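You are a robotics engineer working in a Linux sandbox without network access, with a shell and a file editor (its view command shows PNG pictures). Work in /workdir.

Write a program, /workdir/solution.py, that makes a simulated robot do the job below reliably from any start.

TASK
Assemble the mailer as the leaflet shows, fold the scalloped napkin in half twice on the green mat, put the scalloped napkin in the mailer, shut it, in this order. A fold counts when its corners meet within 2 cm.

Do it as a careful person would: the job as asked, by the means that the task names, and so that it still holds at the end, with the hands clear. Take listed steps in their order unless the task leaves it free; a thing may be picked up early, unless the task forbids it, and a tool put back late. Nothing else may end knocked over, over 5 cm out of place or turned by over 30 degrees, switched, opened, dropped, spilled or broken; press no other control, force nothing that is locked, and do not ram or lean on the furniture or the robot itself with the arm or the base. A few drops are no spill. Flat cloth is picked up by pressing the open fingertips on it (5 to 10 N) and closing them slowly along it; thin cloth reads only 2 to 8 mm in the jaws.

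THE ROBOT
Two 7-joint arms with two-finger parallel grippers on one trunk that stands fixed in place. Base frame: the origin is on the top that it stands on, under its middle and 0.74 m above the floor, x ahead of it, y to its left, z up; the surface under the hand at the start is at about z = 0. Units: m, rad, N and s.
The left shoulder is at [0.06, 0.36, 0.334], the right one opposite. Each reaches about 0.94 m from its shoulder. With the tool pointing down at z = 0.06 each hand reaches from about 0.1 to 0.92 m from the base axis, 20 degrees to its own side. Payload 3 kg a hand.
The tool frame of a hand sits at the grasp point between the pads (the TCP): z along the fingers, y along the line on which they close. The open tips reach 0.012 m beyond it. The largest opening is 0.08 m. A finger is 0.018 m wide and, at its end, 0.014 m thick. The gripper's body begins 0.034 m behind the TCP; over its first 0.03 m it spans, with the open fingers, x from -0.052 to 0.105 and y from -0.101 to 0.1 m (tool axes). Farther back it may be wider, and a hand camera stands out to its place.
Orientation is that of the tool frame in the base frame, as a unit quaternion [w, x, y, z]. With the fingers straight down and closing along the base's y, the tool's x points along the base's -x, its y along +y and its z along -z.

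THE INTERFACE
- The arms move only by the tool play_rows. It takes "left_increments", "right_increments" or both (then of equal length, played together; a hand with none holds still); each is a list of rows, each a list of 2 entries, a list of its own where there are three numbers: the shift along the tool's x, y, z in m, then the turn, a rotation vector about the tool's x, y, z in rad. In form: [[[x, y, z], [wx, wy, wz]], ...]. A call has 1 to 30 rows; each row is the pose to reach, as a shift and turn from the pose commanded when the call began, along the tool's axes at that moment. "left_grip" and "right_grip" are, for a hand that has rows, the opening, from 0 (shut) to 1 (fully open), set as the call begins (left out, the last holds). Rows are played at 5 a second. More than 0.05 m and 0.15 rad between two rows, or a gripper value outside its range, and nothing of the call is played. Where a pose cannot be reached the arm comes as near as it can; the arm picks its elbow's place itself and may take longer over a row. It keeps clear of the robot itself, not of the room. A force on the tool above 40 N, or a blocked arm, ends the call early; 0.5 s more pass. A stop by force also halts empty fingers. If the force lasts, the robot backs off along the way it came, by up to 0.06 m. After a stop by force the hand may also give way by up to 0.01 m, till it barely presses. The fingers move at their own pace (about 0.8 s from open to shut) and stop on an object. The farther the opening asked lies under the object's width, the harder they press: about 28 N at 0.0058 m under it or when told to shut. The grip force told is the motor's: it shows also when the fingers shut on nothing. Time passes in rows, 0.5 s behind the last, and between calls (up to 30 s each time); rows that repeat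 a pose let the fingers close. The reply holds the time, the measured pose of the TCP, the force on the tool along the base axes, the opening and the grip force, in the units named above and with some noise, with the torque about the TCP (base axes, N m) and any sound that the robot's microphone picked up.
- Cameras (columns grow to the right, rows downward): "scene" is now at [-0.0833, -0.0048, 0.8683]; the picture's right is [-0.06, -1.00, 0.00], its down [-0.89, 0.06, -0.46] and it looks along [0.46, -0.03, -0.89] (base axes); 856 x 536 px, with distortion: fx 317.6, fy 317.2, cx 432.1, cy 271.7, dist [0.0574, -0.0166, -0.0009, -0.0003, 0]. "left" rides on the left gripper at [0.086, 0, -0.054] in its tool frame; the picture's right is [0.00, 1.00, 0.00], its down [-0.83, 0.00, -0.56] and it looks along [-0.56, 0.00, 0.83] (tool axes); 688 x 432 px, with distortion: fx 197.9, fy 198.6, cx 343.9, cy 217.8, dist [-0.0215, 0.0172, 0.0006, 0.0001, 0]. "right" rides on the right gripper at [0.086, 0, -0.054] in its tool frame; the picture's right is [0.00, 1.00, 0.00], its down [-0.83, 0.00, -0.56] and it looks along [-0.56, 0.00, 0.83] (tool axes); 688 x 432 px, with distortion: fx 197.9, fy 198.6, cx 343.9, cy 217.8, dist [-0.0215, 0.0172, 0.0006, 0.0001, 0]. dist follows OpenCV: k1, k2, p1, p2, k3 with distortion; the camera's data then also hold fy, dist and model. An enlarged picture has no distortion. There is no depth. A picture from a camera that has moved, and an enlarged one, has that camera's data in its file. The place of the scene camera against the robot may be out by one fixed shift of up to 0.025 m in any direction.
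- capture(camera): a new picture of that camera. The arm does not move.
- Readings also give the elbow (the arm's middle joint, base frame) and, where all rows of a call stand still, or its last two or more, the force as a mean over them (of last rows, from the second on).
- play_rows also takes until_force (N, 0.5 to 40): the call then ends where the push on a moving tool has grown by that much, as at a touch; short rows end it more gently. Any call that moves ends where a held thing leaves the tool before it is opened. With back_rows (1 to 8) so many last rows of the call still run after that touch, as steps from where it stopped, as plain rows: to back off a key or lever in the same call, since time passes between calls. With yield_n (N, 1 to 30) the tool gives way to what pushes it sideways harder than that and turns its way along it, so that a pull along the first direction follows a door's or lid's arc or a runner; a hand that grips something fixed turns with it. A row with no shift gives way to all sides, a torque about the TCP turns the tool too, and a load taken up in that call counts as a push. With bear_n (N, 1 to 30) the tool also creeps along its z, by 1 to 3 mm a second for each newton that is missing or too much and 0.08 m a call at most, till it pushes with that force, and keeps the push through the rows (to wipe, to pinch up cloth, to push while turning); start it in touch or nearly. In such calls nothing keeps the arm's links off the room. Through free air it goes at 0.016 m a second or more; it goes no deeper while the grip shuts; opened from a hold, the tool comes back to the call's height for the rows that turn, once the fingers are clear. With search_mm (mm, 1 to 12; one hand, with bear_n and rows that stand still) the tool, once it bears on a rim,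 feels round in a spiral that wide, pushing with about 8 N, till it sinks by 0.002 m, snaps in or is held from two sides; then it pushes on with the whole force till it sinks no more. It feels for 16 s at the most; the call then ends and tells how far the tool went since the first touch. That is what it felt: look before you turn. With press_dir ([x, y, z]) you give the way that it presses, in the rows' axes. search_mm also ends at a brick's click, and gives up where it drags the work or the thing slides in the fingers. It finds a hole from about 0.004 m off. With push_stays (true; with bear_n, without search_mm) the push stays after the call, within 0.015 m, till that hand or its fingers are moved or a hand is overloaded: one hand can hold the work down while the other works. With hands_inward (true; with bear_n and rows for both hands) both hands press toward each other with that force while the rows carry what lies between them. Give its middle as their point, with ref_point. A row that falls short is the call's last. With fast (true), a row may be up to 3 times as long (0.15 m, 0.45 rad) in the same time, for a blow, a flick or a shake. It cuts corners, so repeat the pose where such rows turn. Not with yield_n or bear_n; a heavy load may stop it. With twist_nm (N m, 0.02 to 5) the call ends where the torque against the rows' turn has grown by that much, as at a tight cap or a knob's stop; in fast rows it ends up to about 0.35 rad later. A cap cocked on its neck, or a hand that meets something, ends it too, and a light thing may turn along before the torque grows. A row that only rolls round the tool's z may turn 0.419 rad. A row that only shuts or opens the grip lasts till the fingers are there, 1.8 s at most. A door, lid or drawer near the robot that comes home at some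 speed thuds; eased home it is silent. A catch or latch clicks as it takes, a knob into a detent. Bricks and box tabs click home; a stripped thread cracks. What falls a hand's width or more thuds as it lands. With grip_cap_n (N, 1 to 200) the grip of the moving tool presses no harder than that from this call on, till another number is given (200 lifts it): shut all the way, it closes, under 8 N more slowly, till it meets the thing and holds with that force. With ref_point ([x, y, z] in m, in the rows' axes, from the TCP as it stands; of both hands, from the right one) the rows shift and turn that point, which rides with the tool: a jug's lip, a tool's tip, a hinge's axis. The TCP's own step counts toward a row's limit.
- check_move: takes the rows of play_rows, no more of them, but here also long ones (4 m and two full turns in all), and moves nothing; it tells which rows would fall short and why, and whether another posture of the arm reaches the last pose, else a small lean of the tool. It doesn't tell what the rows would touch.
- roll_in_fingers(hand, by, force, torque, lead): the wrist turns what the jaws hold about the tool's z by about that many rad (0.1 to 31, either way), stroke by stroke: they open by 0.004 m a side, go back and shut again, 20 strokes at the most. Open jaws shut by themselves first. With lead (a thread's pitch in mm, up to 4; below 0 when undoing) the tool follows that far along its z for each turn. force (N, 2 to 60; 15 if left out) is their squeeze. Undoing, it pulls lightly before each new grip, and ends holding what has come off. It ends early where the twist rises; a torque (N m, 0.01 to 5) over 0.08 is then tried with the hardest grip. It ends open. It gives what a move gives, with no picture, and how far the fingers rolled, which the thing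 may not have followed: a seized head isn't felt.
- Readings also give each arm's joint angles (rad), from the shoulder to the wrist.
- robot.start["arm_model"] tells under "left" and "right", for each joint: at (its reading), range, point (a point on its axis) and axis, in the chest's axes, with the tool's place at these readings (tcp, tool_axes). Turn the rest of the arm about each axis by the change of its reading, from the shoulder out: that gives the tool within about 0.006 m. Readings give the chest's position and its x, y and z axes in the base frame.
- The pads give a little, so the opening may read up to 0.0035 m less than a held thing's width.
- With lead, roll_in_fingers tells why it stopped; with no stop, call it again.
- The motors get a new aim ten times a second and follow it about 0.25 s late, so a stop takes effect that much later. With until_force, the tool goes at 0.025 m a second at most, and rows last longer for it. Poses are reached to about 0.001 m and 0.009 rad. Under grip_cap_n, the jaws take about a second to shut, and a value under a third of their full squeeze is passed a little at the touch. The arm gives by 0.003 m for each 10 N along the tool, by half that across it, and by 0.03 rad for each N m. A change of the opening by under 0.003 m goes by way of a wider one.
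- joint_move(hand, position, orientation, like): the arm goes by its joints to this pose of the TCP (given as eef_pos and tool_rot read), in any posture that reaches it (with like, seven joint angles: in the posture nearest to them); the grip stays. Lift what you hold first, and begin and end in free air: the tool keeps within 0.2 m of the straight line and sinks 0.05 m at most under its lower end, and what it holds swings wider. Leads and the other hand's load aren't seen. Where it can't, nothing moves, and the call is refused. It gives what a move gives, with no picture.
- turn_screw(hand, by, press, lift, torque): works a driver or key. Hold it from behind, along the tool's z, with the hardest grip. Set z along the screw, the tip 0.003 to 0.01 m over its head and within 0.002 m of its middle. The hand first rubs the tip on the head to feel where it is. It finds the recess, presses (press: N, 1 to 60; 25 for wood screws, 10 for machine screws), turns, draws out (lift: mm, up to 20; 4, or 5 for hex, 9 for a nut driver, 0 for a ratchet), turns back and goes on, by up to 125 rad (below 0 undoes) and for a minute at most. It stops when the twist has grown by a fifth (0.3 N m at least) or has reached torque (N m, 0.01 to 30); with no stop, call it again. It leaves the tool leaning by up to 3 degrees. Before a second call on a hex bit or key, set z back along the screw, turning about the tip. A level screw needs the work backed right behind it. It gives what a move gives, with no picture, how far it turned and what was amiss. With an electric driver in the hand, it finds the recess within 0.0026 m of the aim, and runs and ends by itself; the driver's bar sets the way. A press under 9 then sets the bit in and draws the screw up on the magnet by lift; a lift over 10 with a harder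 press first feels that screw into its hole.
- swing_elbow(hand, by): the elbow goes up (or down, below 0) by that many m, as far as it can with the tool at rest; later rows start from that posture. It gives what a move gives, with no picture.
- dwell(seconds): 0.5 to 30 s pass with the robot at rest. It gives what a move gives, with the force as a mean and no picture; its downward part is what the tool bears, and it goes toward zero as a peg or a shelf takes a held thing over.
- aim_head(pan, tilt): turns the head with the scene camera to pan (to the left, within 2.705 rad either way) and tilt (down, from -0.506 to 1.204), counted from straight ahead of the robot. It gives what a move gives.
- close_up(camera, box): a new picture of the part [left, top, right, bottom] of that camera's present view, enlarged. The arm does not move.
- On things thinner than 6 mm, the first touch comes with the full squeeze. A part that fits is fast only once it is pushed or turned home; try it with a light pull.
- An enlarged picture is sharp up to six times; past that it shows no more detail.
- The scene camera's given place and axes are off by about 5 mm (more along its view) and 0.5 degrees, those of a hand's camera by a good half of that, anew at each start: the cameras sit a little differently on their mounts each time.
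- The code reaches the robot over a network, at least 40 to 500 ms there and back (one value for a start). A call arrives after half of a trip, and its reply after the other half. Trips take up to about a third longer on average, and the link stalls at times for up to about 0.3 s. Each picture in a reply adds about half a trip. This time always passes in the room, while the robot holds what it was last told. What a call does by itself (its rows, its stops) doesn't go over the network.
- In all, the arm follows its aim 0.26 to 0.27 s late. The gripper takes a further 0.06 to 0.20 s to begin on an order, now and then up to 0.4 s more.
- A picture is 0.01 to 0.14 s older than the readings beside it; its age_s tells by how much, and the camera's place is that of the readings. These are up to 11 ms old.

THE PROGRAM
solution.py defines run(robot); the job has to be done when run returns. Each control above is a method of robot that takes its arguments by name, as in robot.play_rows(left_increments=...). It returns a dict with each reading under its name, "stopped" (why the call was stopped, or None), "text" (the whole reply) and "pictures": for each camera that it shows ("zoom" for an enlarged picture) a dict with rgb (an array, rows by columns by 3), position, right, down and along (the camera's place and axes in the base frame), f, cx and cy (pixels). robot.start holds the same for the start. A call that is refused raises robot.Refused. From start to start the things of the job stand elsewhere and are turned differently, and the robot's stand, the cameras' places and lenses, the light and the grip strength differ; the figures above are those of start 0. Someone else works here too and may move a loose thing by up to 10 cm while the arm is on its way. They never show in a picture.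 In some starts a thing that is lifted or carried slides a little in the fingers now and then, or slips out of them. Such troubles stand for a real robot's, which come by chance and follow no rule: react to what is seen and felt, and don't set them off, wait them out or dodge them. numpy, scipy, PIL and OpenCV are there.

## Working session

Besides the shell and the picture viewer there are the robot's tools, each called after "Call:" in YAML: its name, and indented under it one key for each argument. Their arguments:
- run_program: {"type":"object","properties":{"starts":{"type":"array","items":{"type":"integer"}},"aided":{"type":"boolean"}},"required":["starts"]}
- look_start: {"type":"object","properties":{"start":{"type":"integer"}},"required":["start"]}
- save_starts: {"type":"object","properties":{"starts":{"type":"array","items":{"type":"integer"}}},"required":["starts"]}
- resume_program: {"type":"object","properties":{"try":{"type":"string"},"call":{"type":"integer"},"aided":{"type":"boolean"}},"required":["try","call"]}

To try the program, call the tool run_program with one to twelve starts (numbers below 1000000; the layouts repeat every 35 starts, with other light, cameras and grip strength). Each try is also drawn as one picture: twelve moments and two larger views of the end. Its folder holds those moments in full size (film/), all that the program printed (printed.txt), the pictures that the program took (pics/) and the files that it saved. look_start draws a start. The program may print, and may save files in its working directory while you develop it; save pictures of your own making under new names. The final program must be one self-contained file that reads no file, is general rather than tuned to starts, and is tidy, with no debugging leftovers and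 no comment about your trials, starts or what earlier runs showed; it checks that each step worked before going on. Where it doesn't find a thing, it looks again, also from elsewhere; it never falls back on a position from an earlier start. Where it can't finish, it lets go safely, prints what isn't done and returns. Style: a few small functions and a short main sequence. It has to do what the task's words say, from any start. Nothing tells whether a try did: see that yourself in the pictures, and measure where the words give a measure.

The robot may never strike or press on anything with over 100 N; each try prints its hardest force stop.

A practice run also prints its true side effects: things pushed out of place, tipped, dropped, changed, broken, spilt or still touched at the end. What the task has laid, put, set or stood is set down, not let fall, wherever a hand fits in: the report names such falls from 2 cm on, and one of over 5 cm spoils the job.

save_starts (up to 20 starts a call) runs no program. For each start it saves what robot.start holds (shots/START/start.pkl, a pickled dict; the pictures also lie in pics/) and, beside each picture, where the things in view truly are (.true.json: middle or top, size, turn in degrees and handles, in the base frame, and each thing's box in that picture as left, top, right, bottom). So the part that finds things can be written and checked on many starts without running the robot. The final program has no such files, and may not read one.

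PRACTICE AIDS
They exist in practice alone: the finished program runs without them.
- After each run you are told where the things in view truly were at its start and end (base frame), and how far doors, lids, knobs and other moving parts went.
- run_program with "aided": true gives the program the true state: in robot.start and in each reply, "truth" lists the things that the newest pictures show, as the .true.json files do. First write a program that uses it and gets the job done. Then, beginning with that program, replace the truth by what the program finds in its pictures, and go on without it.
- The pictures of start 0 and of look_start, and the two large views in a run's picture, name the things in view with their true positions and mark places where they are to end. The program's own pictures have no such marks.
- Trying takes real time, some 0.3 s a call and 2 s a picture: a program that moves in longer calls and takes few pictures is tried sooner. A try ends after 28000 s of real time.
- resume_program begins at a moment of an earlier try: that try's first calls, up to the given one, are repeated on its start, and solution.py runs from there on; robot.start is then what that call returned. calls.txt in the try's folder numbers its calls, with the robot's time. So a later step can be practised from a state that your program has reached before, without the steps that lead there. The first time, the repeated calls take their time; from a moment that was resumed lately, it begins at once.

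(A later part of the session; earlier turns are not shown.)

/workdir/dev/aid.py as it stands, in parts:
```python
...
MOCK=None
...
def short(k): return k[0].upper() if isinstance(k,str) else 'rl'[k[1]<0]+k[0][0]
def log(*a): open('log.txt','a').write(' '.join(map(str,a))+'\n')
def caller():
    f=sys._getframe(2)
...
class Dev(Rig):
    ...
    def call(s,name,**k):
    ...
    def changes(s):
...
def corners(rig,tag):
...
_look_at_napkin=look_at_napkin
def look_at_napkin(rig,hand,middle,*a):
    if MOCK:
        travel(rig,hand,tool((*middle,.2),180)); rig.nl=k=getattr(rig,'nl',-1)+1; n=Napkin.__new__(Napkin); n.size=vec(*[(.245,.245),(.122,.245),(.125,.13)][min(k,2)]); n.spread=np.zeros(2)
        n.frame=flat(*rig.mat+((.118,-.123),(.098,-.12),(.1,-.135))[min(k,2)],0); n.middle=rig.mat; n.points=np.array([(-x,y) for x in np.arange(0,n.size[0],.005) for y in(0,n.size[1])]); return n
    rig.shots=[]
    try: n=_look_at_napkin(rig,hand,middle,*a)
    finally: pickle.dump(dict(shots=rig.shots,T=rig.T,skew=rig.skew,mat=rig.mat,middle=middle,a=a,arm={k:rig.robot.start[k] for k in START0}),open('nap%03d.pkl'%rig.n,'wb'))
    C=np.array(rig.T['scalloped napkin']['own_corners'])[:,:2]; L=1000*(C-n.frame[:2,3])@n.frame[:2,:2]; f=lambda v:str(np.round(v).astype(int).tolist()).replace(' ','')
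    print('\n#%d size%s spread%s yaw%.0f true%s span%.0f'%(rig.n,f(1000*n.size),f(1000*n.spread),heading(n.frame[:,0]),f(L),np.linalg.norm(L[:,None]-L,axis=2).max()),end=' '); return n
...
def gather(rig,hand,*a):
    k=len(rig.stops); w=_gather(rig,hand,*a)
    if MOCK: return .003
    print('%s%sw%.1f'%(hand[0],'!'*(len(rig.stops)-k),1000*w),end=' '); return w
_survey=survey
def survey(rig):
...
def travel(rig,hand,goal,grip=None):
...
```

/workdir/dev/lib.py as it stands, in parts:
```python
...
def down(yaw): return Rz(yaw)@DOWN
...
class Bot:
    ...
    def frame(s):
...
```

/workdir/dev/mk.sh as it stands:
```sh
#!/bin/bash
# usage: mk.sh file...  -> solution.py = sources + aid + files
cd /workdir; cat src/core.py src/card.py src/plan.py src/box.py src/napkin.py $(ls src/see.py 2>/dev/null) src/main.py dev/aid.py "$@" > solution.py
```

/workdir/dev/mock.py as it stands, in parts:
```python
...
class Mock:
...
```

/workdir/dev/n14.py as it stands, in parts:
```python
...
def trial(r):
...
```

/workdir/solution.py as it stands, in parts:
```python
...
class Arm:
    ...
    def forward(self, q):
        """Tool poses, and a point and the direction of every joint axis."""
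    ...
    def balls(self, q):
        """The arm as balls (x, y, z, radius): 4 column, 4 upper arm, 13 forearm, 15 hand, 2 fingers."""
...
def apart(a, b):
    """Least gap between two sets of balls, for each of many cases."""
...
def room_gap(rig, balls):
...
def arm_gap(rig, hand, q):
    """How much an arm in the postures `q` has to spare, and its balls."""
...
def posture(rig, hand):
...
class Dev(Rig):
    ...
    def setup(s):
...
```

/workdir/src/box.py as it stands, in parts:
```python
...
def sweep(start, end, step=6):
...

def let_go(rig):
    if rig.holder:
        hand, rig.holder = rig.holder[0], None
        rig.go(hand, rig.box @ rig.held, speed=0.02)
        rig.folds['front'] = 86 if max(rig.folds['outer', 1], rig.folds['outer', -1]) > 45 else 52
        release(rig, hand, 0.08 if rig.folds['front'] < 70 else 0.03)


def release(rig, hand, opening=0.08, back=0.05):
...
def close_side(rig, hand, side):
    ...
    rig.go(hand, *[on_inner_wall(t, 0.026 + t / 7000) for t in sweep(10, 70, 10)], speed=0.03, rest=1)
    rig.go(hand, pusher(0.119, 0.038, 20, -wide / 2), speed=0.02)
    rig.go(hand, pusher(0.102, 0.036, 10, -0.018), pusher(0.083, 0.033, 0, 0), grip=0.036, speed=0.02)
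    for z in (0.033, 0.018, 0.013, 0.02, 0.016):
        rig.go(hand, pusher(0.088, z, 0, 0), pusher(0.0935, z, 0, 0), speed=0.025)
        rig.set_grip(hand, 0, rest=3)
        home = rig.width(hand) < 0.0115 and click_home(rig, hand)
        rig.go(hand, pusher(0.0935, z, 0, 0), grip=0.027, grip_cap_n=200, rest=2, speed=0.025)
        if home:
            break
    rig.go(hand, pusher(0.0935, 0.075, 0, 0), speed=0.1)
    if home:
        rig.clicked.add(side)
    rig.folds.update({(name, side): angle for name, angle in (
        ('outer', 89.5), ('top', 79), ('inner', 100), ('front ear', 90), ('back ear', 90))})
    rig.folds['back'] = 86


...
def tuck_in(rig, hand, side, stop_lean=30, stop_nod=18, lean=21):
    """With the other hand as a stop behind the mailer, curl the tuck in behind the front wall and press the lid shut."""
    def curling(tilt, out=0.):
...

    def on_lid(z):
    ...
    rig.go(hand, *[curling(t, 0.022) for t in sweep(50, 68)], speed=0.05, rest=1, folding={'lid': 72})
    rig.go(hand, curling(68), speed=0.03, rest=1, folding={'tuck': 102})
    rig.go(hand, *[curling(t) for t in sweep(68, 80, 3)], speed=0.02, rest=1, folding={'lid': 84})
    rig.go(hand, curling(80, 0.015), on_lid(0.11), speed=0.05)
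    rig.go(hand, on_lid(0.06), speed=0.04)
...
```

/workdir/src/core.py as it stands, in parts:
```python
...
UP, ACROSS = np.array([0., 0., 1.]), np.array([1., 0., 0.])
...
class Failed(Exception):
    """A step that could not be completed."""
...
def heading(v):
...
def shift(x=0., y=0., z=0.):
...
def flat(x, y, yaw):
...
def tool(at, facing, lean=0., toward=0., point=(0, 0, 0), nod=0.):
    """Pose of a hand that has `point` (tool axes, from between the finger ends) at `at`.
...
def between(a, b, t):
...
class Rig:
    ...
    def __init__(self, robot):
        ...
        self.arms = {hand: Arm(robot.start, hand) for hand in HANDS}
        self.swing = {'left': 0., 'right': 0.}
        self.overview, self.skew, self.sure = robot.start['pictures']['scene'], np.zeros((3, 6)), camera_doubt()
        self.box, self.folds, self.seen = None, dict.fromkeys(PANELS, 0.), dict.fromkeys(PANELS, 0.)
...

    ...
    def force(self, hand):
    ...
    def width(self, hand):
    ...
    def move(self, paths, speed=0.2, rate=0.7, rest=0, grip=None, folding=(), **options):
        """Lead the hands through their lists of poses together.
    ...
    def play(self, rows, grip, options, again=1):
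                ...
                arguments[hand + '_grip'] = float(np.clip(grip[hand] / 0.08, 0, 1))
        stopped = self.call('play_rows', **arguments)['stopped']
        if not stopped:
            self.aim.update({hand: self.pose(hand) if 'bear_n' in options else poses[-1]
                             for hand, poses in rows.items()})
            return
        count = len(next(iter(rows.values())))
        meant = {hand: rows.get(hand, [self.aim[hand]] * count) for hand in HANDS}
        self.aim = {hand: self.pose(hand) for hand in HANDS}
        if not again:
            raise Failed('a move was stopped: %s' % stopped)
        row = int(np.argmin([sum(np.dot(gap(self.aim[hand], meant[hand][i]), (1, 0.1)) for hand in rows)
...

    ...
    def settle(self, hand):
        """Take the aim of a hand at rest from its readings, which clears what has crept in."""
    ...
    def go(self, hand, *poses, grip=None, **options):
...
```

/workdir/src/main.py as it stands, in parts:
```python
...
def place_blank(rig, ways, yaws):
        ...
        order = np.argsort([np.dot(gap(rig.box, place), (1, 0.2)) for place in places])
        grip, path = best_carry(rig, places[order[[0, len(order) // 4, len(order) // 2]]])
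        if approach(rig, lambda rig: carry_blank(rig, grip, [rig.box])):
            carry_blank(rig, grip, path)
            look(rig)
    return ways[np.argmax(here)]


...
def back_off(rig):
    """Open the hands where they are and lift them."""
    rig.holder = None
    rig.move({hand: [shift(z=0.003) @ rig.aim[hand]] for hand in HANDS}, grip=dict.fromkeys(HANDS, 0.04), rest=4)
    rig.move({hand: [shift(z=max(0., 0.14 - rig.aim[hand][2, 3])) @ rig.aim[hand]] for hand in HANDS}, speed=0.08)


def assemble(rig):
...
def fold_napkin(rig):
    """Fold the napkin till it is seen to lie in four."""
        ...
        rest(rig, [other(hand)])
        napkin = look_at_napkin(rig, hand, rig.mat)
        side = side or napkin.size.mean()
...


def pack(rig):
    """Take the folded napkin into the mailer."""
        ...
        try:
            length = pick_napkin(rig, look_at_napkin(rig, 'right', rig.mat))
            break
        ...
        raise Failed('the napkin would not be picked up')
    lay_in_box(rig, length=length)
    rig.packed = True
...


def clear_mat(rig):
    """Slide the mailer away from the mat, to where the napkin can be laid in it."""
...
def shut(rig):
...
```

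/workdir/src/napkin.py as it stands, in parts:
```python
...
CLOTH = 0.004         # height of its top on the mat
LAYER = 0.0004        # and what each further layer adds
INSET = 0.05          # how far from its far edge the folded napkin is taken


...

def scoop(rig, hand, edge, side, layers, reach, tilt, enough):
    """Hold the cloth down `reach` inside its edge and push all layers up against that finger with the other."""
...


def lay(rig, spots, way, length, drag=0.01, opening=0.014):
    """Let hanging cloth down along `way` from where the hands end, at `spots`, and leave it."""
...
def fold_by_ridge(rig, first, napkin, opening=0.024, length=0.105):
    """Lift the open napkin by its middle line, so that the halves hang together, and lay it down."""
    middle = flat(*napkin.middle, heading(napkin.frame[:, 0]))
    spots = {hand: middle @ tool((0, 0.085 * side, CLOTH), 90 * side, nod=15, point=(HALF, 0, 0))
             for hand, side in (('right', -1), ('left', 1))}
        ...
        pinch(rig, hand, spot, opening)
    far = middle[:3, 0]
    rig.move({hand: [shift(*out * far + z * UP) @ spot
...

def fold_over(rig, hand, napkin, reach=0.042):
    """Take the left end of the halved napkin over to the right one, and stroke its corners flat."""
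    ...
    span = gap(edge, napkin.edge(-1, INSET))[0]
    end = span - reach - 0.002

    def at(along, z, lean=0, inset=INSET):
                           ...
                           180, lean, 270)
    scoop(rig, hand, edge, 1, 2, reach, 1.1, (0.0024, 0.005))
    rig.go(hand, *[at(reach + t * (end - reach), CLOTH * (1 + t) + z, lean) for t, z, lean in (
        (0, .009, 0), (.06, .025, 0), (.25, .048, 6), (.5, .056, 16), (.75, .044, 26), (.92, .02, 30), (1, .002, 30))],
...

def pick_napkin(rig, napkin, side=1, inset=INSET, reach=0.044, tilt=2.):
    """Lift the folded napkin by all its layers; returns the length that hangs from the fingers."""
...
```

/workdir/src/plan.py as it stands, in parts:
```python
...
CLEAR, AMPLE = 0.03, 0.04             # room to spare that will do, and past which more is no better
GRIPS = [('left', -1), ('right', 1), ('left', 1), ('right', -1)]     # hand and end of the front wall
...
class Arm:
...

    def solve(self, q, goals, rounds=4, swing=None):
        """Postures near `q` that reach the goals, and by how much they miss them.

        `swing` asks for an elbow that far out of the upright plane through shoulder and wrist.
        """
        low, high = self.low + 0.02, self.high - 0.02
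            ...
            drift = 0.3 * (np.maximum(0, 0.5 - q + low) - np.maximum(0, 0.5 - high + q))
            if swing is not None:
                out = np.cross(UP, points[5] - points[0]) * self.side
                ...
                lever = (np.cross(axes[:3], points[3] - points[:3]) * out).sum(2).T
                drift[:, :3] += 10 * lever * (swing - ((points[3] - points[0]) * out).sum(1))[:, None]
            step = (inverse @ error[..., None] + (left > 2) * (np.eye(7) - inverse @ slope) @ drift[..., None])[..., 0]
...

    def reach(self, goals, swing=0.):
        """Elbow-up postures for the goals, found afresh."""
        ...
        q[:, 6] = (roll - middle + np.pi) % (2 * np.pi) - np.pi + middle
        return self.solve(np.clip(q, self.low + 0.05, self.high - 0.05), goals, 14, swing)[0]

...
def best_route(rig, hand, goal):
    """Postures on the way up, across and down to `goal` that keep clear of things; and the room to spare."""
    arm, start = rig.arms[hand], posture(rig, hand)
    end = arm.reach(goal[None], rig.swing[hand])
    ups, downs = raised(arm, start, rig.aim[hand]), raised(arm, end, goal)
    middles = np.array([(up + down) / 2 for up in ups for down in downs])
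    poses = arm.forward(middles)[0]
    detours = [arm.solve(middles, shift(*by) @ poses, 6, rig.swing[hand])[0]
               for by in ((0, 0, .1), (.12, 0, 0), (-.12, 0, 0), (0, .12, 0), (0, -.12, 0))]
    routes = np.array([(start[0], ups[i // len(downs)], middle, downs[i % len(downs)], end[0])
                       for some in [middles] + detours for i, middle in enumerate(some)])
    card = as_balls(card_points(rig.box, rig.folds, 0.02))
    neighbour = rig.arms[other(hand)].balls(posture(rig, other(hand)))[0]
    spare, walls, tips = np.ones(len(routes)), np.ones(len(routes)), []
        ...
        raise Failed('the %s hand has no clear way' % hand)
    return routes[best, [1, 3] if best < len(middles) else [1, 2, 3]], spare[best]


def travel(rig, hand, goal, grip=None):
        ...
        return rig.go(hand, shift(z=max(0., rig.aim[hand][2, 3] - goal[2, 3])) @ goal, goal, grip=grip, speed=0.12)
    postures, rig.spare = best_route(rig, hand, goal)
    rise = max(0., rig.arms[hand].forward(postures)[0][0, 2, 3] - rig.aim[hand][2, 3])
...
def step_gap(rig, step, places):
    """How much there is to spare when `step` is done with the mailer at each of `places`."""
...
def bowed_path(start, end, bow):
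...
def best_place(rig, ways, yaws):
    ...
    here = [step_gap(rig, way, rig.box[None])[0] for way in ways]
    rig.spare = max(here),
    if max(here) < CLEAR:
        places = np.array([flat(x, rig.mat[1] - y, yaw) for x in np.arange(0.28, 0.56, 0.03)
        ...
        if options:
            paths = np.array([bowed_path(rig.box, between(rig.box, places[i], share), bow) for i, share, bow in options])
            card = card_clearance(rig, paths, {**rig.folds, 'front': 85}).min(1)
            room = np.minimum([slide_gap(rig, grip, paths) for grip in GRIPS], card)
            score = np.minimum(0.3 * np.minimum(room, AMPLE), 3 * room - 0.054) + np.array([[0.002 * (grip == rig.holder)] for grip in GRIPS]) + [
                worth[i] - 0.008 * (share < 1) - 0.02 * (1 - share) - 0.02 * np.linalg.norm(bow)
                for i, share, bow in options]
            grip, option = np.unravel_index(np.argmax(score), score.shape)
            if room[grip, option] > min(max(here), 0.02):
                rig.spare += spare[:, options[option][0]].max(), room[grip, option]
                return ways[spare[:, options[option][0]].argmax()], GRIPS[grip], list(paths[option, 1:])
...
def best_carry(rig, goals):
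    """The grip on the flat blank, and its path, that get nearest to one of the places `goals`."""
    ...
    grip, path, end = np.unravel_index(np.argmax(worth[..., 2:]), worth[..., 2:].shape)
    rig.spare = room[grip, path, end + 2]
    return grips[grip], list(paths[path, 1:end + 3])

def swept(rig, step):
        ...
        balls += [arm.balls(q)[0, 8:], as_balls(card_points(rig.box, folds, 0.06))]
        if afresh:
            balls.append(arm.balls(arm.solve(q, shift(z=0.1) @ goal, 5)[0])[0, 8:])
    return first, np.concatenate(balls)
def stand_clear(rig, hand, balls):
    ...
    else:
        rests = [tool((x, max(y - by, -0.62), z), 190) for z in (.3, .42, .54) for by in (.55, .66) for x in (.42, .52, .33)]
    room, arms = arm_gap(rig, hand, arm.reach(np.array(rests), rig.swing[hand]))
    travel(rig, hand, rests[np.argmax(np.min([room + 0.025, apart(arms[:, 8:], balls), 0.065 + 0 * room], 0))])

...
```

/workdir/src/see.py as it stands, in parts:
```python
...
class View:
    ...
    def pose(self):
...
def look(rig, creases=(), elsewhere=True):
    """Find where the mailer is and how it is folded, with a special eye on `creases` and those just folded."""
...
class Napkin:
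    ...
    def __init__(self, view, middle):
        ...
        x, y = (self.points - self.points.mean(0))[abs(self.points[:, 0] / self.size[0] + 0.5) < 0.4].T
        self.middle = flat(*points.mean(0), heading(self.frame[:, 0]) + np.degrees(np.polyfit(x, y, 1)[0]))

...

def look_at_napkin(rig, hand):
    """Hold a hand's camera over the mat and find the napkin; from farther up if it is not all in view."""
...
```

```bash
cd /workdir && python3 - <<'E'
import re
def sub(f,a,b,n=1):
    s=open(f).read(); assert s.count(a)>=1,(f,a); 
    if n==1: assert s.count(a)==1,(f,a,s.count(a))
    open(f,'w').write(s.replace(a,b))
# ---- core
sub('src/core.py',"        self.swing = {'left': 0., 'right': 0.}\n","")
sub('src/core.py',"""        stopped = self.call('play_rows', **arguments)['stopped']
        if not stopped:
            self.aim.update({hand: self.pose(hand) if 'bear_n' in options else poses[-1]
                             for hand, poses in rows.items()})
            return
""","""        stopped = self.call('play_rows', **arguments)['stopped']
        if not stopped:
            for hand, poses in rows.items():
                self.aim[hand] = self.pose(hand) if 'bear_n' in options else poses[-1]
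                if hand + ' hand out of reach' in self.now['text']:
                    self.settle(hand)
            return
""")
sub('src/core.py',"        if not again:\n","        if not again or 'left the tool' in stopped and options.get('holding'):\n") if 0 else None
# ---- plan
s=open('src/plan.py').read()
s=s.replace(", rig.swing[hand])",")").replace("arm.solve(middles, shift(*by) @ poses, 6)[0]","arm.solve(middles, shift(*by) @ poses, 6, upright=True)[0]")
s=s.replace('''    def solve(self, q, goals, rounds=4, swing=None):
        """Postures near `q` that reach the goals, and by how much they miss them.

        `swing` asks for an elbow that far out of the upright plane through shoulder and wrist.
        """''','''    def solve(self, q, goals, rounds=4, upright=False):
        """Postures near `q` that reach the goals, and by how much they miss them.

        `upright` asks for an elbow in the upright plane through shoulder and wrist.
        """''').replace("if swing is not None:","if upright:").replace("drift[:, :3] += 10 * lever * (swing - ((points[3] - points[0]) * out).sum(1))[:, None]","drift[:, :3] -= 10 * lever * ((points[3] - points[0]) * out).sum(1)[:, None]")
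s=s.replace("def reach(self, goals, swing=0.):","def reach(self, goals):").replace("goals, 14, swing)[0]","goals, 14, True)[0]")
s=s.replace("""    return routes[best, [1, 3] if best < len(middles) else [1, 2, 3]], spare[best]
""","""    rig.spare = spare[best]  # dev
    return routes[best, [1, 3] if best < len(middles) else [1, 2, 3]]
""").replace("postures, rig.spare = best_route(rig, hand, goal)","postures = best_route(rig, hand, goal)").replace(" that keep clear of things; and the room to spare.",  " that keep clear of things.")
s=s.replace("    rig.spare = max(here),\n","    rig.spare = max(here),  # dev\n").replace("room[grip, option]\n                return ways","room[grip, option]  # dev\n                return ways").replace("rig.spare = room[grip, path, end + 2]\n","rig.spare = room[grip, path, end + 2]  # dev\n")
s=s.replace("""            paths = np.array([bowed_path(rig.box, between(rig.box, places[i], share), bow) for i, share, bow in options])
""","""            paths = np.array([bowed_path(rig.box, between(rig.box, places[i], share), bow)
                              for i, share, bow in options])
""").replace("""            score = np.minimum(0.3 * np.minimum(room, AMPLE), 3 * room - 0.054) + np.array([[0.002 * (grip == rig.holder)] for grip in GRIPS]) + [
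                worth[i] - 0.008 * (share < 1) - 0.02 * (1 - share) - 0.02 * np.linalg.norm(bow)
                for i, share, bow in options]
""","""            score = np.minimum(0.3 * np.minimum(room, AMPLE), 3 * room - 0.054)
            score += [[0.002 * (grip == rig.holder)] for grip in GRIPS]
            score += [worth[i] - 0.008 * (share < 1) - 0.02 * (1 - share) - 0.02 * np.linalg.norm(bow)
                      for i, share, bow in options]
""").replace("""        rests = [tool((x, max(y - by, -0.62), z), 190) for z in (.3, .42, .54) for by in (.55, .66) for x in (.42, .52, .33)]
""","""        rests = [tool((x, max(y - by, -0.62), z), 190)
                 for z in (.3, .42, .54) for by in (.55, .66) for x in (.42, .52, .33)]
""")
assert 'swing[' not in s
open('src/plan.py','w').write(s)
# ---- see
sub('src/see.py',"heading(self.frame[:, 0]) + np.degrees(np.polyfit(x, y, 1)[0]))","heading(self.frame[:, 0]) + np.degrees(np.polyfit(x, y, 1)[0]) / 2)")
# ---- box
sub('src/box.py',"""def let_go(rig):
    if rig.holder:
        hand, rig.holder = rig.holder[0], None
        rig.go(hand, rig.box @ rig.held, speed=0.02)
        rig.folds['front'] = 86 if max(rig.folds['outer', 1], rig.folds['outer', -1]) > 45 else 52
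        release(rig, hand, 0.08 if rig.folds['front'] < 70 else 0.03)
""","""def end_hold(rig):
    \"\"\"Note that the front wall is held no more: it springs back unless a side wall keeps it up.\"\"\"
    if rig.holder:
        rig.holder, rig.folds['front'] = None, 86 if rig.clicked else 52


def let_go(rig):
    if rig.holder:
        hand = rig.holder[0]
        rig.go(hand, rig.box @ rig.held, speed=0.02)
        end_hold(rig)
        release(rig, hand, 0.03 if rig.clicked else 0.08)
""")
sub('src/box.py',"""    if home:
        rig.clicked.add(side)
    rig.folds.update({(name, side): angle for name, angle in (
        ('outer', 89.5), ('top', 79), ('inner', 100), ('front ear', 90), ('back ear', 90))})
    rig.folds['back'] = 86
""","""    if home:
        rig.clicked.add(side)
        rig.folds.update({'back': 86, ('front ear', side): 90, ('back ear', side): 90})
    for name, shut_, sprung in (('outer', 89.5, 50), ('top', 79, 45), ('inner', 100, 55)):
        rig.folds[name, side] = shut_ if home else sprung
""")
sub('src/box.py',"""    rig.go(hand, curling(68), speed=0.03, rest=1, folding={'tuck': 102})
    rig.go(hand, *[curling(t) for t in sweep(68, 80, 3)], speed=0.02, rest=1, folding={'lid': 84})
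""","""    for out in (0, -0.003, -0.006, -0.009):
        rig.go(hand, curling(67, out + 0.003), curling(68, out), speed=0.03, rest=1, folding={'tuck': 102})
        rig.go(hand, *[curling(t, out) for t in sweep(68, 80, 3)], speed=0.02, rest=1, folding={'lid': 84})
        if rig.force(hand)[2] < 10:     # more means that the tuck stands on the front wall
            break
    else:
        rig.go(hand, curling(60, out), curling(55, 0.022), speed=0.03, folding={'lid': 60, 'tuck': 60})
        raise Failed('the tuck would not go in')
""")
# ---- napkin
s=open('src/napkin.py').read()
a=s.index('def scoop('); b=s.index('def lay(')
s=s[:a]+'''def scoop(rig, hand, edge, layers, reach, enough):
    """Hold the cloth down about `reach` inside its left edge, and push all layers up against that finger with
    the other one. Returns how far inside the edge it was held down."""
    for tilt in (1.1, 1.6, 2.1):
        opening = reach + 0.005
        spot = edge @ tool((0, -reach, CLOTH + (layers - 1) * LAYER), 180, tilt, 90, (0, -opening / 2, 0))
        travel(rig, hand, shift(z=0.02) @ spot, opening)
        if enough[0] < gather(rig, hand, spot, opening, 6, -1) < enough[1]:
            return reach
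        rig.go(hand, edge @ tool((0, 0.014 - reach, 0.008), 180), grip=0.036, rest=3)
        rig.go(hand, shift(z=0.03) @ rig.aim[hand])
        reach += 0.003
    raise Failed('the fingers did not get all layers of the napkin')


'''+s[b:]
s=s.replace("""    middle = flat(*napkin.middle, heading(napkin.frame[:, 0]))
    spots = {hand: middle @ tool(""","""    spots = {hand: napkin.middle @ tool(""").replace("far = middle[:3, 0]","far = napkin.middle[:3, 0]")
s=s.replace("def fold_over(rig, hand, napkin, reach=0.042):","def fold_over(rig, hand, napkin):").replace("""    end = span - reach - 0.002
""","""    reach = scoop(rig, hand, edge, 2, 0.046, (0.00205, 0.005))
    end = span - reach - 0.004
""").replace("    scoop(rig, hand, edge, 1, 2, reach, 1.1, (0.0024, 0.005))\n","")
a=s.index('def pick_napkin(')
s=s[:a]+'''def pick_napkin(rig, napkin):
    """Lift the folded napkin by all its layers; returns the length that hangs from the fingers."""
    edge = napkin.edge(1, 0.06)
    reach = scoop(rig, 'right', edge, 4, 0.044, (0.0023, 0.014))
    length = QUARTER - reach
    rig.go('right', *[edge @ tool((0, -reach - on * length, z), 180)
                      for on, z in ((0, 0.022), (0.3, 0.85 * length), (1, length + 0.07))], speed=0.1, rest=2)
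    return length


def lay_in_box(rig, length=0.078, drag=0.022):
    spot, way = rig.box @ tool((0.054 - length, -0.004, 0.016), 270, nod=8), rig.box[:3, 0]
    travel(rig, 'right', shift(*length * way + 0.165 * UP) @ spot)
    rig.go('right', shift(*length * way + (length + 0.015) * UP) @ spot, speed=0.06, rest=2)
    if rig.width('right') < 0.001:
        raise Failed('the napkin has slipped out of the fingers')
    lay(rig, {'right': spot}, way, length, drag, 0.02)
    rig.go('right', shift(*0.06 * UP - 0.04 * rig.box[:3, 1]) @ rig.aim['right'])
'''
s=s.replace("INSET = 0.05          # how far from its far edge the folded napkin is taken\n","INSET = 0.05          # how far from its far edge the halved napkin is taken\nQUARTER = 0.122       # its side when it lies in four\n")
open('src/napkin.py','w').write(s)
# ---- main
sub('src/main.py',"    rig.holder = None\n    rig.move({hand: [shift(z=0.003)","    end_hold(rig)\n    rig.move({hand: [shift(z=0.003)")
sub('src/main.py',"look_at_napkin(rig, hand, rig.mat)","look_at_napkin(rig, hand)")
sub('src/main.py',"look_at_napkin(rig, 'right', rig.mat)","look_at_napkin(rig, 'right')")
sub('src/main.py',"lay_in_box(rig, length=length)","lay_in_box(rig, length)")
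sub('src/main.py',"""        grip, path = best_carry(rig, places[order[[0, len(order) // 4, len(order) // 2]]])
""","""        grip, path = best_carry(rig, places[order[[0, len(order) // 4, len(order) // 2]]])
        gain = max(step_gap(rig, way, path[-1][None])[0] for way in ways) - max(here)
        log('== blank', np.round([max(here), enough, gain, rig.spare], 3), path[-1][:2, 3] - (0, rig.mat[1]), round(heading(path[-1][:, 0]) % 360))  # dev
        if max(here) > enough - 0.012 and gain < 0.004:
            break
""")
# ---- aid
s=open('dev/aid.py').read()
s=s.replace("def look_at_napkin(rig,hand,middle,*a):","def look_at_napkin(rig,hand):").replace("tool((*middle,.2),180)","tool((*rig.mat,.2),180)").replace("n.middle=rig.mat;","n.middle=flat(*rig.mat,0);").replace("_look_at_napkin(rig,hand,middle,*a)","_look_at_napkin(rig,hand)").replace("middle=middle,a=a,","middle=rig.mat,")
s=s.replace("def log(*a): open('log.txt','a').write(' '.join(map(str,a))+'\\n')","def log(*a): print(*a) if MOCK else open('log.txt','a').write(' '.join(map(str,a))+'\\n')")
s=s.replace("    if MOCK: return .003\n","    if MOCK: rig.now[hand+'_gripper_width']=MOCK.w[hand]=.003; return .003\n")
open('dev/aid.py','w').write(s)
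E
cat > dev/c2.py <<'E'
@guarded
def run(r):
    survey(r); assemble(r); print(); r.step='clear'; clear_mat(r); fold_napkin(r); pack(r); corners(r,'packed'); shut(r)
    if not MOCK: look(r); print(r.changes(),'%.0fs'%r.now['clock'])
E
dev/mk.sh dev/c2.py && time python3 dev/t.py -v 4 6 2>&1 | cut -c1-200
```

```text
== blank [-0.069  0.019  0.099  0.027] [ 0.36 -0.41] 210
-- raise_front_wall(180,) at call 31
== raise_back_wall () [0.004 0.036 0.032] ('left', -1) [(0.43, -0.44, 200)]
-- raise_back_wall() at call 59
== crease_back_wall ('right', 1, 18) [-0.072  0.036  0.041] ('left', 1) [(0.43, -0.32, 170)]
-- crease_back_wall('right', 1, 18) at call 90
== fold_ears ('right', 1) [-0.079  0.021  0.023] ('right', 1) [(0.52, -0.47, 250)]
-- fold_ears('right', 1) at call 120
== fold_ears ('left', -1) [-0.058  0.021  0.047] ('left', -1) [(0.46, -0.53, 290)]
-- fold_ears('left', -1) at call 153
== close_side ('left', -1) [-0.004  0.007  0.079] ('right', 1) [(0.43, -0.5, 280)]
-- close_side('left', -1) at call 178
== close_side ('right', 1) [-0.071  0.037  0.068] ('right', 1) [(0.49, -0.38, 260)]
-- close_side('right', 1) at call 205
== fold_wing ('right', 1, 38) [-0.071  0.04   0.052] ('left', -1) [(0.43, -0.38, 280)]
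-- fold_wing('right', 1, 38) at call 229
== fold_wing ('right', -1, 45) [-0.114  0.04   0.045] ('left', -1) [(0.28, -0.32, 160)]
-- fold_wing('right', -1, 45) at call 249
== fold_tuck ('right', -1, 15, 180) [0.02  0.04  0.044] ('left', 1) [(0.34, -0.38, 140)]
-- fold_tuck('right', -1, 15, 180) at call 266
== clear 0.078 [-0.055  0.04   0.03 ] ('left', 1) [(0.52, -0.41, 240)]
FAILED the left hand has no clear way
stops
4 [0.32 0.13] 679s 274 calls 26
== blank [-0.098  0.02   0.095  0.026] [ 0.369 -0.456] 164
== blank [-0.003  0.02   0.006  0.017] [ 0.372 -0.454] 167
== blank [0.003 0.02  0.005 0.018] [ 0.375 -0.451] 169
== blank [0.008 0.02  0.005 0.011] [ 0.378 -0.45 ] 171
== blank [0.013 0.02  0.004 0.006] [ 0.38  -0.448] 172
     route spare left 0.002 stand_clear [0.33  0.05  0.212]
-- raise_front_wall(180,) at call 101
== raise_back_wall () [-0.085  0.015  0.025] ('right', 1) [(0.4, -0.35, 220)]
     route spare right -0.002 approach [ 0.325 -0.256  0.14 ]
-- raise_back_wall() at call 135
== crease_back_wall ('right', 1, 18) [-0.05   0.019  0.022] ('left', -1) [(0.4, -0.33, 208)]
== crease_back_wall ('right', 1, 18) [-0.027  0.029  0.03 ] ('left', 1) [(0.46, -0.38, 150)]
-- crease_back_wall('right', 1, 18) at call 173
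== fold_ears ('right', 1) [-0.116  0.012  0.02 ] ('right', 1) [(0.49, -0.47, 240)]
== fold_ears ('right', 1) [0.007 0.017 0.03 ] ('right', 1) [(0.49, -0.44, 250)]
-- fold_ears('right', 1) at call 205
== fold_ears ('left', -1) [-0.164  0.021  0.03 ] ('right', 1) [(0.4, -0.38, 300)]
-- fold_ears('left', -1) at call 243
-- close_side('left', -1) at call 258
== close_side ('right', 1) [-0.003  0.027  0.063] ('right', 1) [(0.49, -0.44, 250)]
     route spare left -0.008 stand_clear [0.33  0.05  0.212]
-- close_side('right', 1) at call 284
== fold_wing ('right', 1, 38) [-0.069  0.04   0.043] ('left', -1) [(0.43, -0.41, 270)]
-- fold_wing('right', 1, 38) at call 308
== fold_wing ('right', -1, 45) [-0.136  0.04   0.045] ('left', -1) [(0.31, -0.32, 150)]
-- fold_wing('right', -1, 45) at call 327
-- fold_tuck('right', -1, 15, 180) at call 341
== clear 0.078 [-0.052  0.04   0.03 ] ('left', -1) [(0.46, -0.56, 230)]
== shut_lid (66, 52) [-0.318  0.019  0.046] ('right', -1) [(0.34, -0.32, 270)]
-- shut_lid(66, 52) at call 493
stops
6 [0.32 0.08] 1158s 513 calls 26
!65 place_blank>carry_blank l leaflet -0.003 [ 0.54 -0.25  0.01] q[ 1.4  1.5 -1.1  0.9  1.2  1.2  2. ]
!68 place_blank>carry_blank>travel>travel l leaflet -0.001 [ 0.54 -0.25  0.08] q[ 1.4  1.4 -1.2  1.   1.2  1.3  1.9]
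!70 place_blank>carry_blank l leaflet -0.004 [ 0.54 -0.25  0.02] q[ 1.4  1.5 -1.1  0.9  1.2  1.2  1.9]
!81 place_blank>approach>travel>travel l leaflet -0.004 [ 0.54 -0.25  0.08] q[ 1.5  1.4 -1.1  1.   1.2  1.3  1.9]
!82 place_blank>carry_blank>travel>travel l leaflet -0.005 [ 0.54 -0.24  0.14] q[ 1.5  1.3 -1.2  1.   1.2  1.4  1.9]
!84 place_blank>carry_blank l leaflet -0.012 [ 0.54 -0.24  0.02] q[ 1.4  1.5 -1.1  1.   1.2  1.2  1.9]
!95 approach>stand_clear>travel>travel l leaflet -0.010 [ 0.54 -0.24  0.1 ] q[ 1.5  1.4 -1.2  1.1  1.2  1.3  1.9]
!122 make_room>move_box>approach>travel>travel r reach -0.029 [ 0.33 -0.26  0.14] q[ 1.4 -1.  -1.3  3.  -1.6  1.1  1.6]
!123 make_room>move_box>take_front_wall>travel>travel r reach -0.029 [ 0.33 -0.26  0.14] q[ 1.4 -1.  -1.3  3.  -1.6  1.1  1.6]
!161 make_room>move_box>take_front_wall l pole -0.000 [ 0.29 -0.2   0.05] q[ 1.8  0.7 -0.6  2.   0.2  0.5  1.7]
!166 make_room>move_box>take_front_wall>grasp>set_grip l pole -0.017 [ 0.3  -0.21  0.03] q[ 1.8  0.8 -0.6  2.   0.4  0.5  1.6]
!167 make_room>move_box>slide_box l pole -0.018 [ 0.3  -0.21  0.03] q[ 1.9  0.8 -0.6  2.   0.4  0.5  1.6]
!263 close_side arms -0.014 [ 0.32 -0.25  0.05] q[ 1.3  0.8 -0.2  1.7  0.2  0.7  1.6]
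!264 close_side arms -0.010 [ 0.32 -0.25  0.05] q[ 1.3  0.8 -0.2  1.8  0.2  0.7  1.6]
!265 close_side>set_grip arms -0.005 [ 0.31 -0.24  0.05] q[ 1.3  0.7 -0.2  1.8  0.2  0.6  1.6]
!266 close_side>click_home arms -0.005 [ 0.31 -0.24  0.05] q[ 1.3  0.7 -0.2  1.8  0.2  0.6  1.6]
!267 close_side arms -0.005 [ 0.31 -0.24  0.05] q[ 1.3  0.7 -0.2  1.8  0.2  0.6  1.6]
!268 close_side arms -0.007 [ 0.31 -0.24  0.06] q[ 1.4  0.7 -0.2  1.8  0.2  0.7  1.6]
!269 make_room>move_box>stand_clear>travel>travel>swing_to arms -0.018 [ 0.31 -0.24  0.09] q[ 1.4  0.7 -0.2  1.8  0.2  0.7  1.6]
!399 fold_napkin>fold_by_ridge l reach -0.031 [0.42 0.16 0.14] q[-0.6  0.6  1.2  2.2  2.5 -0.6 -3.6]
!400 fold_napkin>fold_by_ridge>lay l reach -0.045 [0.44 0.16 0.14] q[-0.6  0.7  1.2  2.2  2.4 -0.6 -3.6]
real	2m15.107s
user	2m12.761s
sys	0m0.974s
```

```bash
cd /workdir && cat > /tmp/d4.py <<'E'
import sys,traceback; sys.path[:0]=['/workdir','/workdir/dev']
import solution as S,mock,numpy as np,pickle
r=mock.Mock(4); S.MOCK=r
_b=S.best_route
def b(rig,hand,goal):
    try: return _b(rig,hand,goal)
    except S.Failed:
        traceback.print_stack(limit=7); print(hand,goal.round(2),rig.box.round(2),rig.aim, S.posture(rig,'left'),S.posture(rig,'right')); raise
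S.best_route=b
S.log=lambda *a:0
import io,contextlib
S.run(r)
E
python3 /tmp/d4.py 2>&1 | grep -v "^==" | tail -40
```

```text
  File "/workdir/solution.py", line 1940, in run
    survey(r); assemble(r); print(); r.step='clear'; clear_mat(r); fold_napkin(r); pack(r); corners(r,'packed'); shut(r)
  File "/workdir/solution.py", line 1747, in fold_napkin
    rest(rig, [other(hand)])
  File "/workdir/solution.py", line 1715, in rest
    stand_clear(rig, hand, np.concatenate([as_balls(card_points(rig.box, rig.folds)), over_mat]))
  File "/workdir/solution.py", line 659, in stand_clear
    travel(rig, hand, rests[np.argmax(np.min([room + 0.025, apart(arms[:, 8:], balls), 0.065 + 0 * room], 0))])
  File "/workdir/solution.py", line 1915, in travel
    rig.spare=1; _travel(rig,hand,goal,grip)
  File "/workdir/solution.py", line 463, in travel
    postures = best_route(rig, hand, goal)
  File "/tmp/d4.py", line 8, in b
    traceback.print_stack(limit=7); print(hand,goal.round(2),rig.box.round(2),rig.aim, S.posture(rig,'left'),S.posture(rig,'right')); raise

left [[-0.87  0.5   0.    0.38]
 [ 0.5   0.87  0.    0.41]
 [ 0.    0.   -1.    0.31]
 [ 0.    0.    0.    1.  ]] [[-0.5   0.87  0.    0.52]
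 [-0.87 -0.5   0.   -0.28]
 [ 0.    0.    1.    0.  ]
 [ 0.    0.    0.    1.  ]] {'left': array([[-0.463, -0.863,  0.202,  0.398],
       [-0.848,  0.498,  0.182, -0.304],
       [-0.258, -0.087, -0.962,  0.078],
       [ 0.   ,  0.   ,  0.   ,  1.   ]]), 'right': array([[-0.985, -0.174, -0.   ,  0.52 ],
       [-0.174,  0.985,  0.   , -0.42 ],
       [ 0.   ,  0.   , -1.   ,  0.312],
       [ 0.   ,  0.   ,  0.   ,  1.   ]])} [[ 1.765  1.384 -1.139  1.117  0.911  1.265  1.889]] [[-0.13  -0.227  0.     2.377  0.     0.992 -0.304]]

FAILED the left hand has no clear way
stops
```

```bash
cd /workdir && python3 - <<'E'
def sub(f,a,b,n=1):
    s=open(f).read(); assert s.count(a)==1,(f,a,s.count(a)); open(f,'w').write(s.replace(a,b))
sub('src/plan.py',"for by in ((0, 0, .1), (.12, 0, 0), (-.12, 0, 0), (0, .12, 0), (0, -.12, 0))]","for by in ((0, 0, .1), (.12, 0, 0), (-.12, 0, 0), (-.24, 0, .05), (0, .12, 0), (0, -.12, 0))]")
sub('src/main.py',"if max(here) > enough - 0.012 and gain < 0.004:","if max(here) > enough - 0.025 and gain < 0.008:")
E
dev/mk.sh dev/c2.py && cp solution.py /tmp/solm.py && cat > dev/ta.sh <<'E'
#!/bin/bash
# all layouts on the mock -> /tmp/mock/N.txt
mkdir -p /tmp/mock; cp /workdir/solution.py /tmp/mock/solution.py; cd /tmp/mock
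sed "s#sys.path\[:0\]=\['/workdir',#sys.path[:0]=['/tmp/mock',#" /workdir/dev/t.py > t.py
export OMP_NUM_THREADS=1 OPENBLAS_NUM_THREADS=1
echo ${@:-$(seq 0 34)} | tr ' ' '\n' | xargs -P2 -I{} sh -c 'python3 t.py -v {} > {}.txt 2>&1'
E
chmod +x dev/ta.sh; time dev/ta.sh 4 6 7 9 11 13 17 20 26 34; cd /tmp/mock; for s in 4 6 7 9 11 13 17 20 26 34; do echo "## $s"; grep -E "FAILED|Error|^[0-9]+ \[|blank \[|route spare" $s.txt | cut -c1-120; grep '^!' $s.txt | awk '{print $2,$3,$4,$5}' | sort -k1,1 -u | cut -c1-90; done
```

```text
## 4
== blank [-0.069  0.019  0.099  0.027] [ 0.36 -0.41] 210
     route spare left -0.010 stand_clear [0.38  0.41  0.312]
     route spare right 0.011 stand_clear [ 0.42  -0.42   0.312]
4 [0.32 0.13] 987s 427 calls 26
fold_napkin>fold_by_ridge l reach -0.023
fold_napkin>fold_by_ridge>lay l reach -0.061
fold_napkin>rest>stand_clear>travel>travel>swing_to arms -0.022 [
## 6
== blank [-0.098  0.02   0.095  0.026] [ 0.369 -0.456] 164
== blank [-0.003  0.02   0.006  0.017] [ 0.372 -0.454] 167
     route spare right -0.002 approach [ 0.331 -0.258  0.14 ]
     route spare left -0.008 stand_clear [0.33  0.05  0.212]
6 [0.32 0.08] 1034s 445 calls 26
close_side arms -0.014 [
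close_side>click_home arms -0.005 [
close_side>set_grip arms -0.005 [
fold_napkin>fold_by_ridge l reach -0.031
fold_napkin>fold_by_ridge>lay l reach -0.045
make_room>move_box>slide_box l pole -0.018
make_room>move_box>stand_clear>travel>travel>swing_to arms -0.018 [
make_room>move_box>take_front_wall l pole -0.000
make_room>move_box>take_front_wall>grasp>set_grip l pole -0.017
## 7
== blank [-0.038  0.021  0.067  0.032] [ 0.39 -0.41] 180
     route spare left 0.010 stand_clear [0.38  0.41  0.312]
7 [0.32 0.13] 983s 427 calls 26
fold_napkin>fold_by_ridge l reach -0.023
fold_napkin>fold_by_ridge>lay l reach -0.061
shut>shut_lid>lower_lid>both l reach -0.021
## 9
== blank [-0.077  0.02   0.106  0.024] [ 0.39 -0.44] 180
     route spare left -0.010 stand_clear [0.38  0.41  0.312]
     route spare right 0.011 stand_clear [ 0.42  -0.42   0.312]
9 [0.32 0.13] 1001s 432 calls 26
fold_napkin>fold_by_ridge l reach -0.023
fold_napkin>fold_by_ridge>lay l reach -0.061
fold_napkin>rest>stand_clear>travel>travel>swing_to arms -0.022 [
## 11
== blank [-0.13   0.019  0.158  0.015] [ 0.39 -0.44] 180
     route spare left 0.011 stand_clear [0.38  0.41  0.312]
     route spare right 0.011 stand_clear [ 0.42  -0.42   0.312]
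11 [0.32 0.13] 1001s 431 calls 26
fold_napkin>fold_by_ridge l reach -0.023
fold_napkin>fold_by_ridge>lay l reach -0.061
fold_napkin>rest>stand_clear>travel>travel arms -0.001 [
fold_napkin>rest>stand_clear>travel>travel>swing_to arms -0.021 [
place_blank>carry_blank>travel>travel r reach -0.014
## 13
== blank [0.019 0.022 0.008 0.017] [ 0.36  -0.404] 218
13 [0.32 0.13] 935s 409 calls 26
fold_napkin>fold_by_ridge l reach -0.023
fold_napkin>fold_by_ridge>lay l reach -0.061
raise_front_wall l pole -0.005
shut>shut_lid>lower_lid>both l reach -0.021
## 17
== blank [-0.052  0.022  0.083  0.034] [ 0.39 -0.38] 180
     route spare left 0.011 stand_clear [0.38  0.41  0.312]
17 [0.32 0.13] 979s 430 calls 26
fold_napkin>fold_by_ridge l reach -0.023
fold_napkin>fold_by_ridge>lay l reach -0.061
shut>shut_lid>lower_lid>both l reach -0.021
## 20
== blank [-0.151  0.02   0.037  0.029] [ 0.315 -0.45 ] 245
== blank [-0.114  0.02   0.14   0.027] [ 0.356 -0.441] 204
     route spare left 0.005 stand_clear [0.33  0.    0.212]
20 [0.32 0.03] 1038s 455 calls 26
approach>let_go arms -0.005 [
approach>let_go>release arms -0.002 [
approach>let_go>release>set_grip arms -0.005 [
approach>stand_clear>travel>travel>swing_to arms -0.005 [
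fold_napkin>fold_by_ridge arms -0.007 [0.32
fold_napkin>fold_by_ridge>lay arms -0.007 [0.33
fold_napkin>fold_by_ridge>pinch>gather>gather arms -0.002 [0.32
fold_napkin>fold_by_ridge>pinch>gather>gather>jog arms -0.007 [0.32
fold_napkin>fold_by_ridge>pinch>gather>gather>touch arms -0.005 [0.32
fold_napkin>fold_by_ridge>pinch>gather>gather>touch>jog arms -0.006 [0.32
make_room>move_box>slide_box arms -0.005 [
shut>shut_lid>lower_lid>both l pole -0.016
shut>shut_lid>tuck_in l pole -0.004
## 26
== blank [-0.032  0.022 -0.002  0.027] [ 0.469 -0.394] 156
== blank [-0.035  0.022  0.015  0.026] [ 0.456 -0.382] 160
== blank [-0.019  0.022  0.001  0.022] [ 0.445 -0.372] 163
== blank [-0.018  0.022  0.017  0.012] [ 0.441 -0.368] 168
== blank [-0.001  0.022 -0.006  0.007] [ 0.465 -0.382] 171
     route spare left 0.011 approach [ 0.395 -0.122  0.14 ]
FAILED the left hand has no clear way
26 [0.32 0.13] 772s 327 calls 26
raise_front_wall l leaflet -0.011
raise_front_wall>walk_edge_up l leaflet -0.000
## 34
== blank [-0.041  0.02   0.001  0.027] [ 0.455 -0.414] 144
== blank [-0.04   0.02  -0.004  0.024] [ 0.454 -0.418] 150
== blank [-0.045  0.02  -0.001  0.01 ] [ 0.481 -0.438] 155
== blank [-0.045  0.02   0.077  0.018] [ 0.45 -0.44] 180
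     route spare right 0.001 carry_blank [ 0.295 -0.385  0.033]
     route spare left -0.010 stand_clear [0.38  0.41  0.312]
     route spare right 0.011 stand_clear [ 0.42  -0.42   0.312]
34 [0.32 0.13] 1100s 487 calls 26
fold_napkin>fold_by_ridge l reach -0.023
fold_napkin>fold_by_ridge>lay l reach -0.061
fold_napkin>rest>stand_clear>travel>travel>swing_to arms -0.022 [
place_blank>carry_blank>travel>travel r reach -0.015
real	6m38.133s
user	12m12.310s
sys	0m17.305s
```

```bash
cd /workdir && cat > /tmp/d4.py <<'E'
import sys,traceback; sys.path[:0]=['/workdir','/workdir/dev']
import solution as S,mock,numpy as np,pickle
from solution import *
r=mock.Mock(4); S.MOCK=r; rig=S.Dev(r); rig.setup()
rig.box=flat(.52,-.28,240); rig.folds.update({k:90 for k in rig.folds}); rig.folds.update({'lid':8,'tuck':58,('wing',1):60,('wing',-1):60})
q={'left':[1.765,1.384,-1.139,1.117,.911,1.265,1.889],'right':[-.13,-.227,0,2.377,0,.992,-.304]}
for h in q: rig.now[h+'_joint angles']=q[h]; rig.aim[h]=rig.arms[h].forward(np.array([q[h]]))[0][0]
arm=rig.arms['left']; B=arm.balls(posture(rig,'left'))[0]; R=rig.arms['right'].balls(posture(rig,'right'))[0]
print(B[[4,7,8,9,12,18,21,24]].round(2)); print(R[[8,12,18,21,24]].round(2)); print(apart(B[8:],R))
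for goal in (tool((.38,.41,.3),150),tool((.33,.1,.2),150),tool((.33,-.05,.25),200)):
    try: p=best_route(rig,'left',goal)
    except Failed: print('none'); continue
    print(p.round(2),arm.forward(p)[0][:,:3,3].round(2),rig.spare)
    way=np.r_[posture(rig,'left'),p]
    for a,b in zip(way,way[1:]):
        qq=np.linspace(a,b,6); room,balls=arm_gap(rig,'left',qq); print('  room',room.round(3),'wall',room_gap(rig,balls[:,8:]).round(3),'nb',apart(balls[:,8:],R).round(3))
E
python3 /tmp/d4.py 2>&1 | tail -60
```

```text
[[ 0.06  0.36  0.33  0.08]
 [ 0.    0.06  0.39  0.08]
 [ 0.05  0.03  0.31  0.06]
 [ 0.1   0.04  0.41  0.06]
 [ 0.24 -0.33  0.26  0.05]
 [ 0.3  -0.28  0.28  0.06]
 [ 0.35 -0.35  0.32  0.05]
 [ 0.37 -0.33  0.19  0.05]]
[[ 0.06 -0.42  0.66  0.06]
 [ 0.44 -0.33  0.52  0.05]
 [ 0.43 -0.41  0.52  0.06]
 [ 0.52 -0.42  0.56  0.05]
 [ 0.52 -0.42  0.43  0.05]]
0.03470200836658477
[[ 1.8   1.3  -1.28  1.11  0.92  1.43  1.85]
 [ 0.84 -0.57 -0.44  2.67  0.1   1.16  1.05]
 [-0.15 -0.7   0.    2.77  0.    1.08 -0.68]] [[ 0.4  -0.3   0.18]
 [ 0.35  0.19  0.3 ]
 [ 0.38  0.41  0.31]] -0.009786695063114166
  room [0.018 0.017 0.017 0.017 0.017 0.017] wall [0.213 0.212 0.212 0.212 0.212 0.213] nb [0.035 0.036 0.035 0.032 0.032 0.02 ]
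  room [0.017 0.061 0.014 0.027 0.104 0.138] wall [0.213 0.061 0.014 0.027 0.104 0.197] nb [0.02  0.054 0.18  0.294 0.371 0.421]
  room [0.138 0.13  0.122 0.114 0.106 0.098] wall [0.197 0.208 0.221 0.212 0.207 0.208] nb [0.421 0.449 0.474 0.497 0.504 0.48 ]
[[ 1.79  1.35 -1.21  1.13  0.93  1.33  1.86]
 [ 0.77 -0.52  0.    2.62  0.    1.04  0.24]] [[ 0.4  -0.3   0.12]
 [ 0.33  0.1   0.32]] 0.015572813517722914
  room [0.018 0.017 0.017 0.016 0.015 0.015] wall [0.213 0.213 0.213 0.213 0.213 0.213] nb [0.035 0.035 0.035 0.036 0.036 0.034]
  room [0.015 0.064 0.02  0.082 0.196 0.156] wall [0.213 0.089 0.02  0.082 0.196 0.255] nb [0.034 0.058 0.134 0.198 0.259 0.314]
[[ 1.79  1.35 -1.21  1.13  0.93  1.33  1.86]
 [ 0.99 -0.08  0.    2.36  0.    0.87  1.34]] [[ 0.4  -0.3   0.12]
 [ 0.33 -0.05  0.26]] 0.015572813517722914
  room [0.018 0.017 0.017 0.016 0.015 0.015] wall [0.213 0.213 0.213 0.213 0.213 0.213] nb [0.035 0.035 0.035 0.036 0.036 0.034]
  room [0.015 0.048 0.055 0.058 0.127 0.146] wall [0.213 0.118 0.055 0.058 0.127 0.225] nb [0.034 0.022 0.092 0.138 0.152 0.173]
```

```bash
cd /workdir && python3 - <<'E'
def sub(f,a,b,n=1):
    s=open(f).read(); assert s.count(a)==1,(f,a,s.count(a)); open(f,'w').write(s.replace(a,b))
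sub('src/plan.py',"""    poses = arm.forward(middles)[0]
    detours = [arm.solve(middles, shift(*by) @ poses, 6, upright=True)[0]
               for by in ((0, 0, .1), (.12, 0, 0), (-.12, 0, 0), (-.24, 0, .05), (0, .12, 0), (0, -.12, 0))]
""","""    poses = arm.forward(middles)[0]
    straight = poses.copy()
    straight[:, :2, 3] = (rig.aim[hand] + goal)[:2, 3] / 2
    detours = [arm.solve(middles, shift(*by) @ some, 8, upright=True)[0] for some, by in (
        (straight, (0, 0, 0)), (straight, (-.08, 0, 0)), (poses, (0, 0, .1)), (poses, (.12, 0, 0)),
        (poses, (-.12, 0, 0)), (poses, (0, .12, 0)), (poses, (0, -.12, 0)))]
""")
sub('src/plan.py',"""        if afresh:
            balls.append(""","""        if afresh or pose is trial.moments[-1][1]:
            balls.append(""")
E
dev/mk.sh dev/c2.py && python3 /tmp/d4.py | grep -v room | tail -12; dev/ta.sh 4 26;  cd /tmp/mock; for s in 4 26; do echo "## $s"; grep -E "FAILED|Error|^[0-9]+ \[|route spare" $s.txt | cut -c1-120; grep '^!' $s.txt | awk '{print $2,$3,$4,$5}' | sort -k1,1 -u | cut -c1-90; done
```

```text
 [ 0.44 -0.33  0.52  0.05]
 [ 0.43 -0.41  0.52  0.06]
 [ 0.52 -0.42  0.56  0.05]
 [ 0.52 -0.42  0.43  0.05]]
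0.03470200836658477
none
[[ 1.79  1.35 -1.21  1.13  0.93  1.33  1.86]
 [ 0.77 -0.52  0.    2.62  0.    1.04  0.24]] [[ 0.4  -0.3   0.12]
 [ 0.33  0.1   0.32]] 0.015572813517722914
[[ 1.79  1.35 -1.21  1.13  0.93  1.33  1.86]
 [ 0.99 -0.08  0.    2.36  0.    0.87  1.34]] [[ 0.4  -0.3   0.12]
 [ 0.33 -0.05  0.26]] 0.015572813517722914
## 4
FAILED the left hand has no clear way
4 [0.32 0.13] 679s 274 calls 26
## 26
     route spare left 0.011 approach [ 0.395 -0.122  0.14 ]
26 [0.32 0.13] 1077s 481 calls 26
fold_napkin>fold_by_ridge l reach -0.023
fold_napkin>fold_by_ridge>lay l reach -0.061
raise_front_wall l leaflet -0.011
raise_front_wall>walk_edge_up l leaflet -0.000
shut>shut_lid>lower_lid>both l reach -0.021
```

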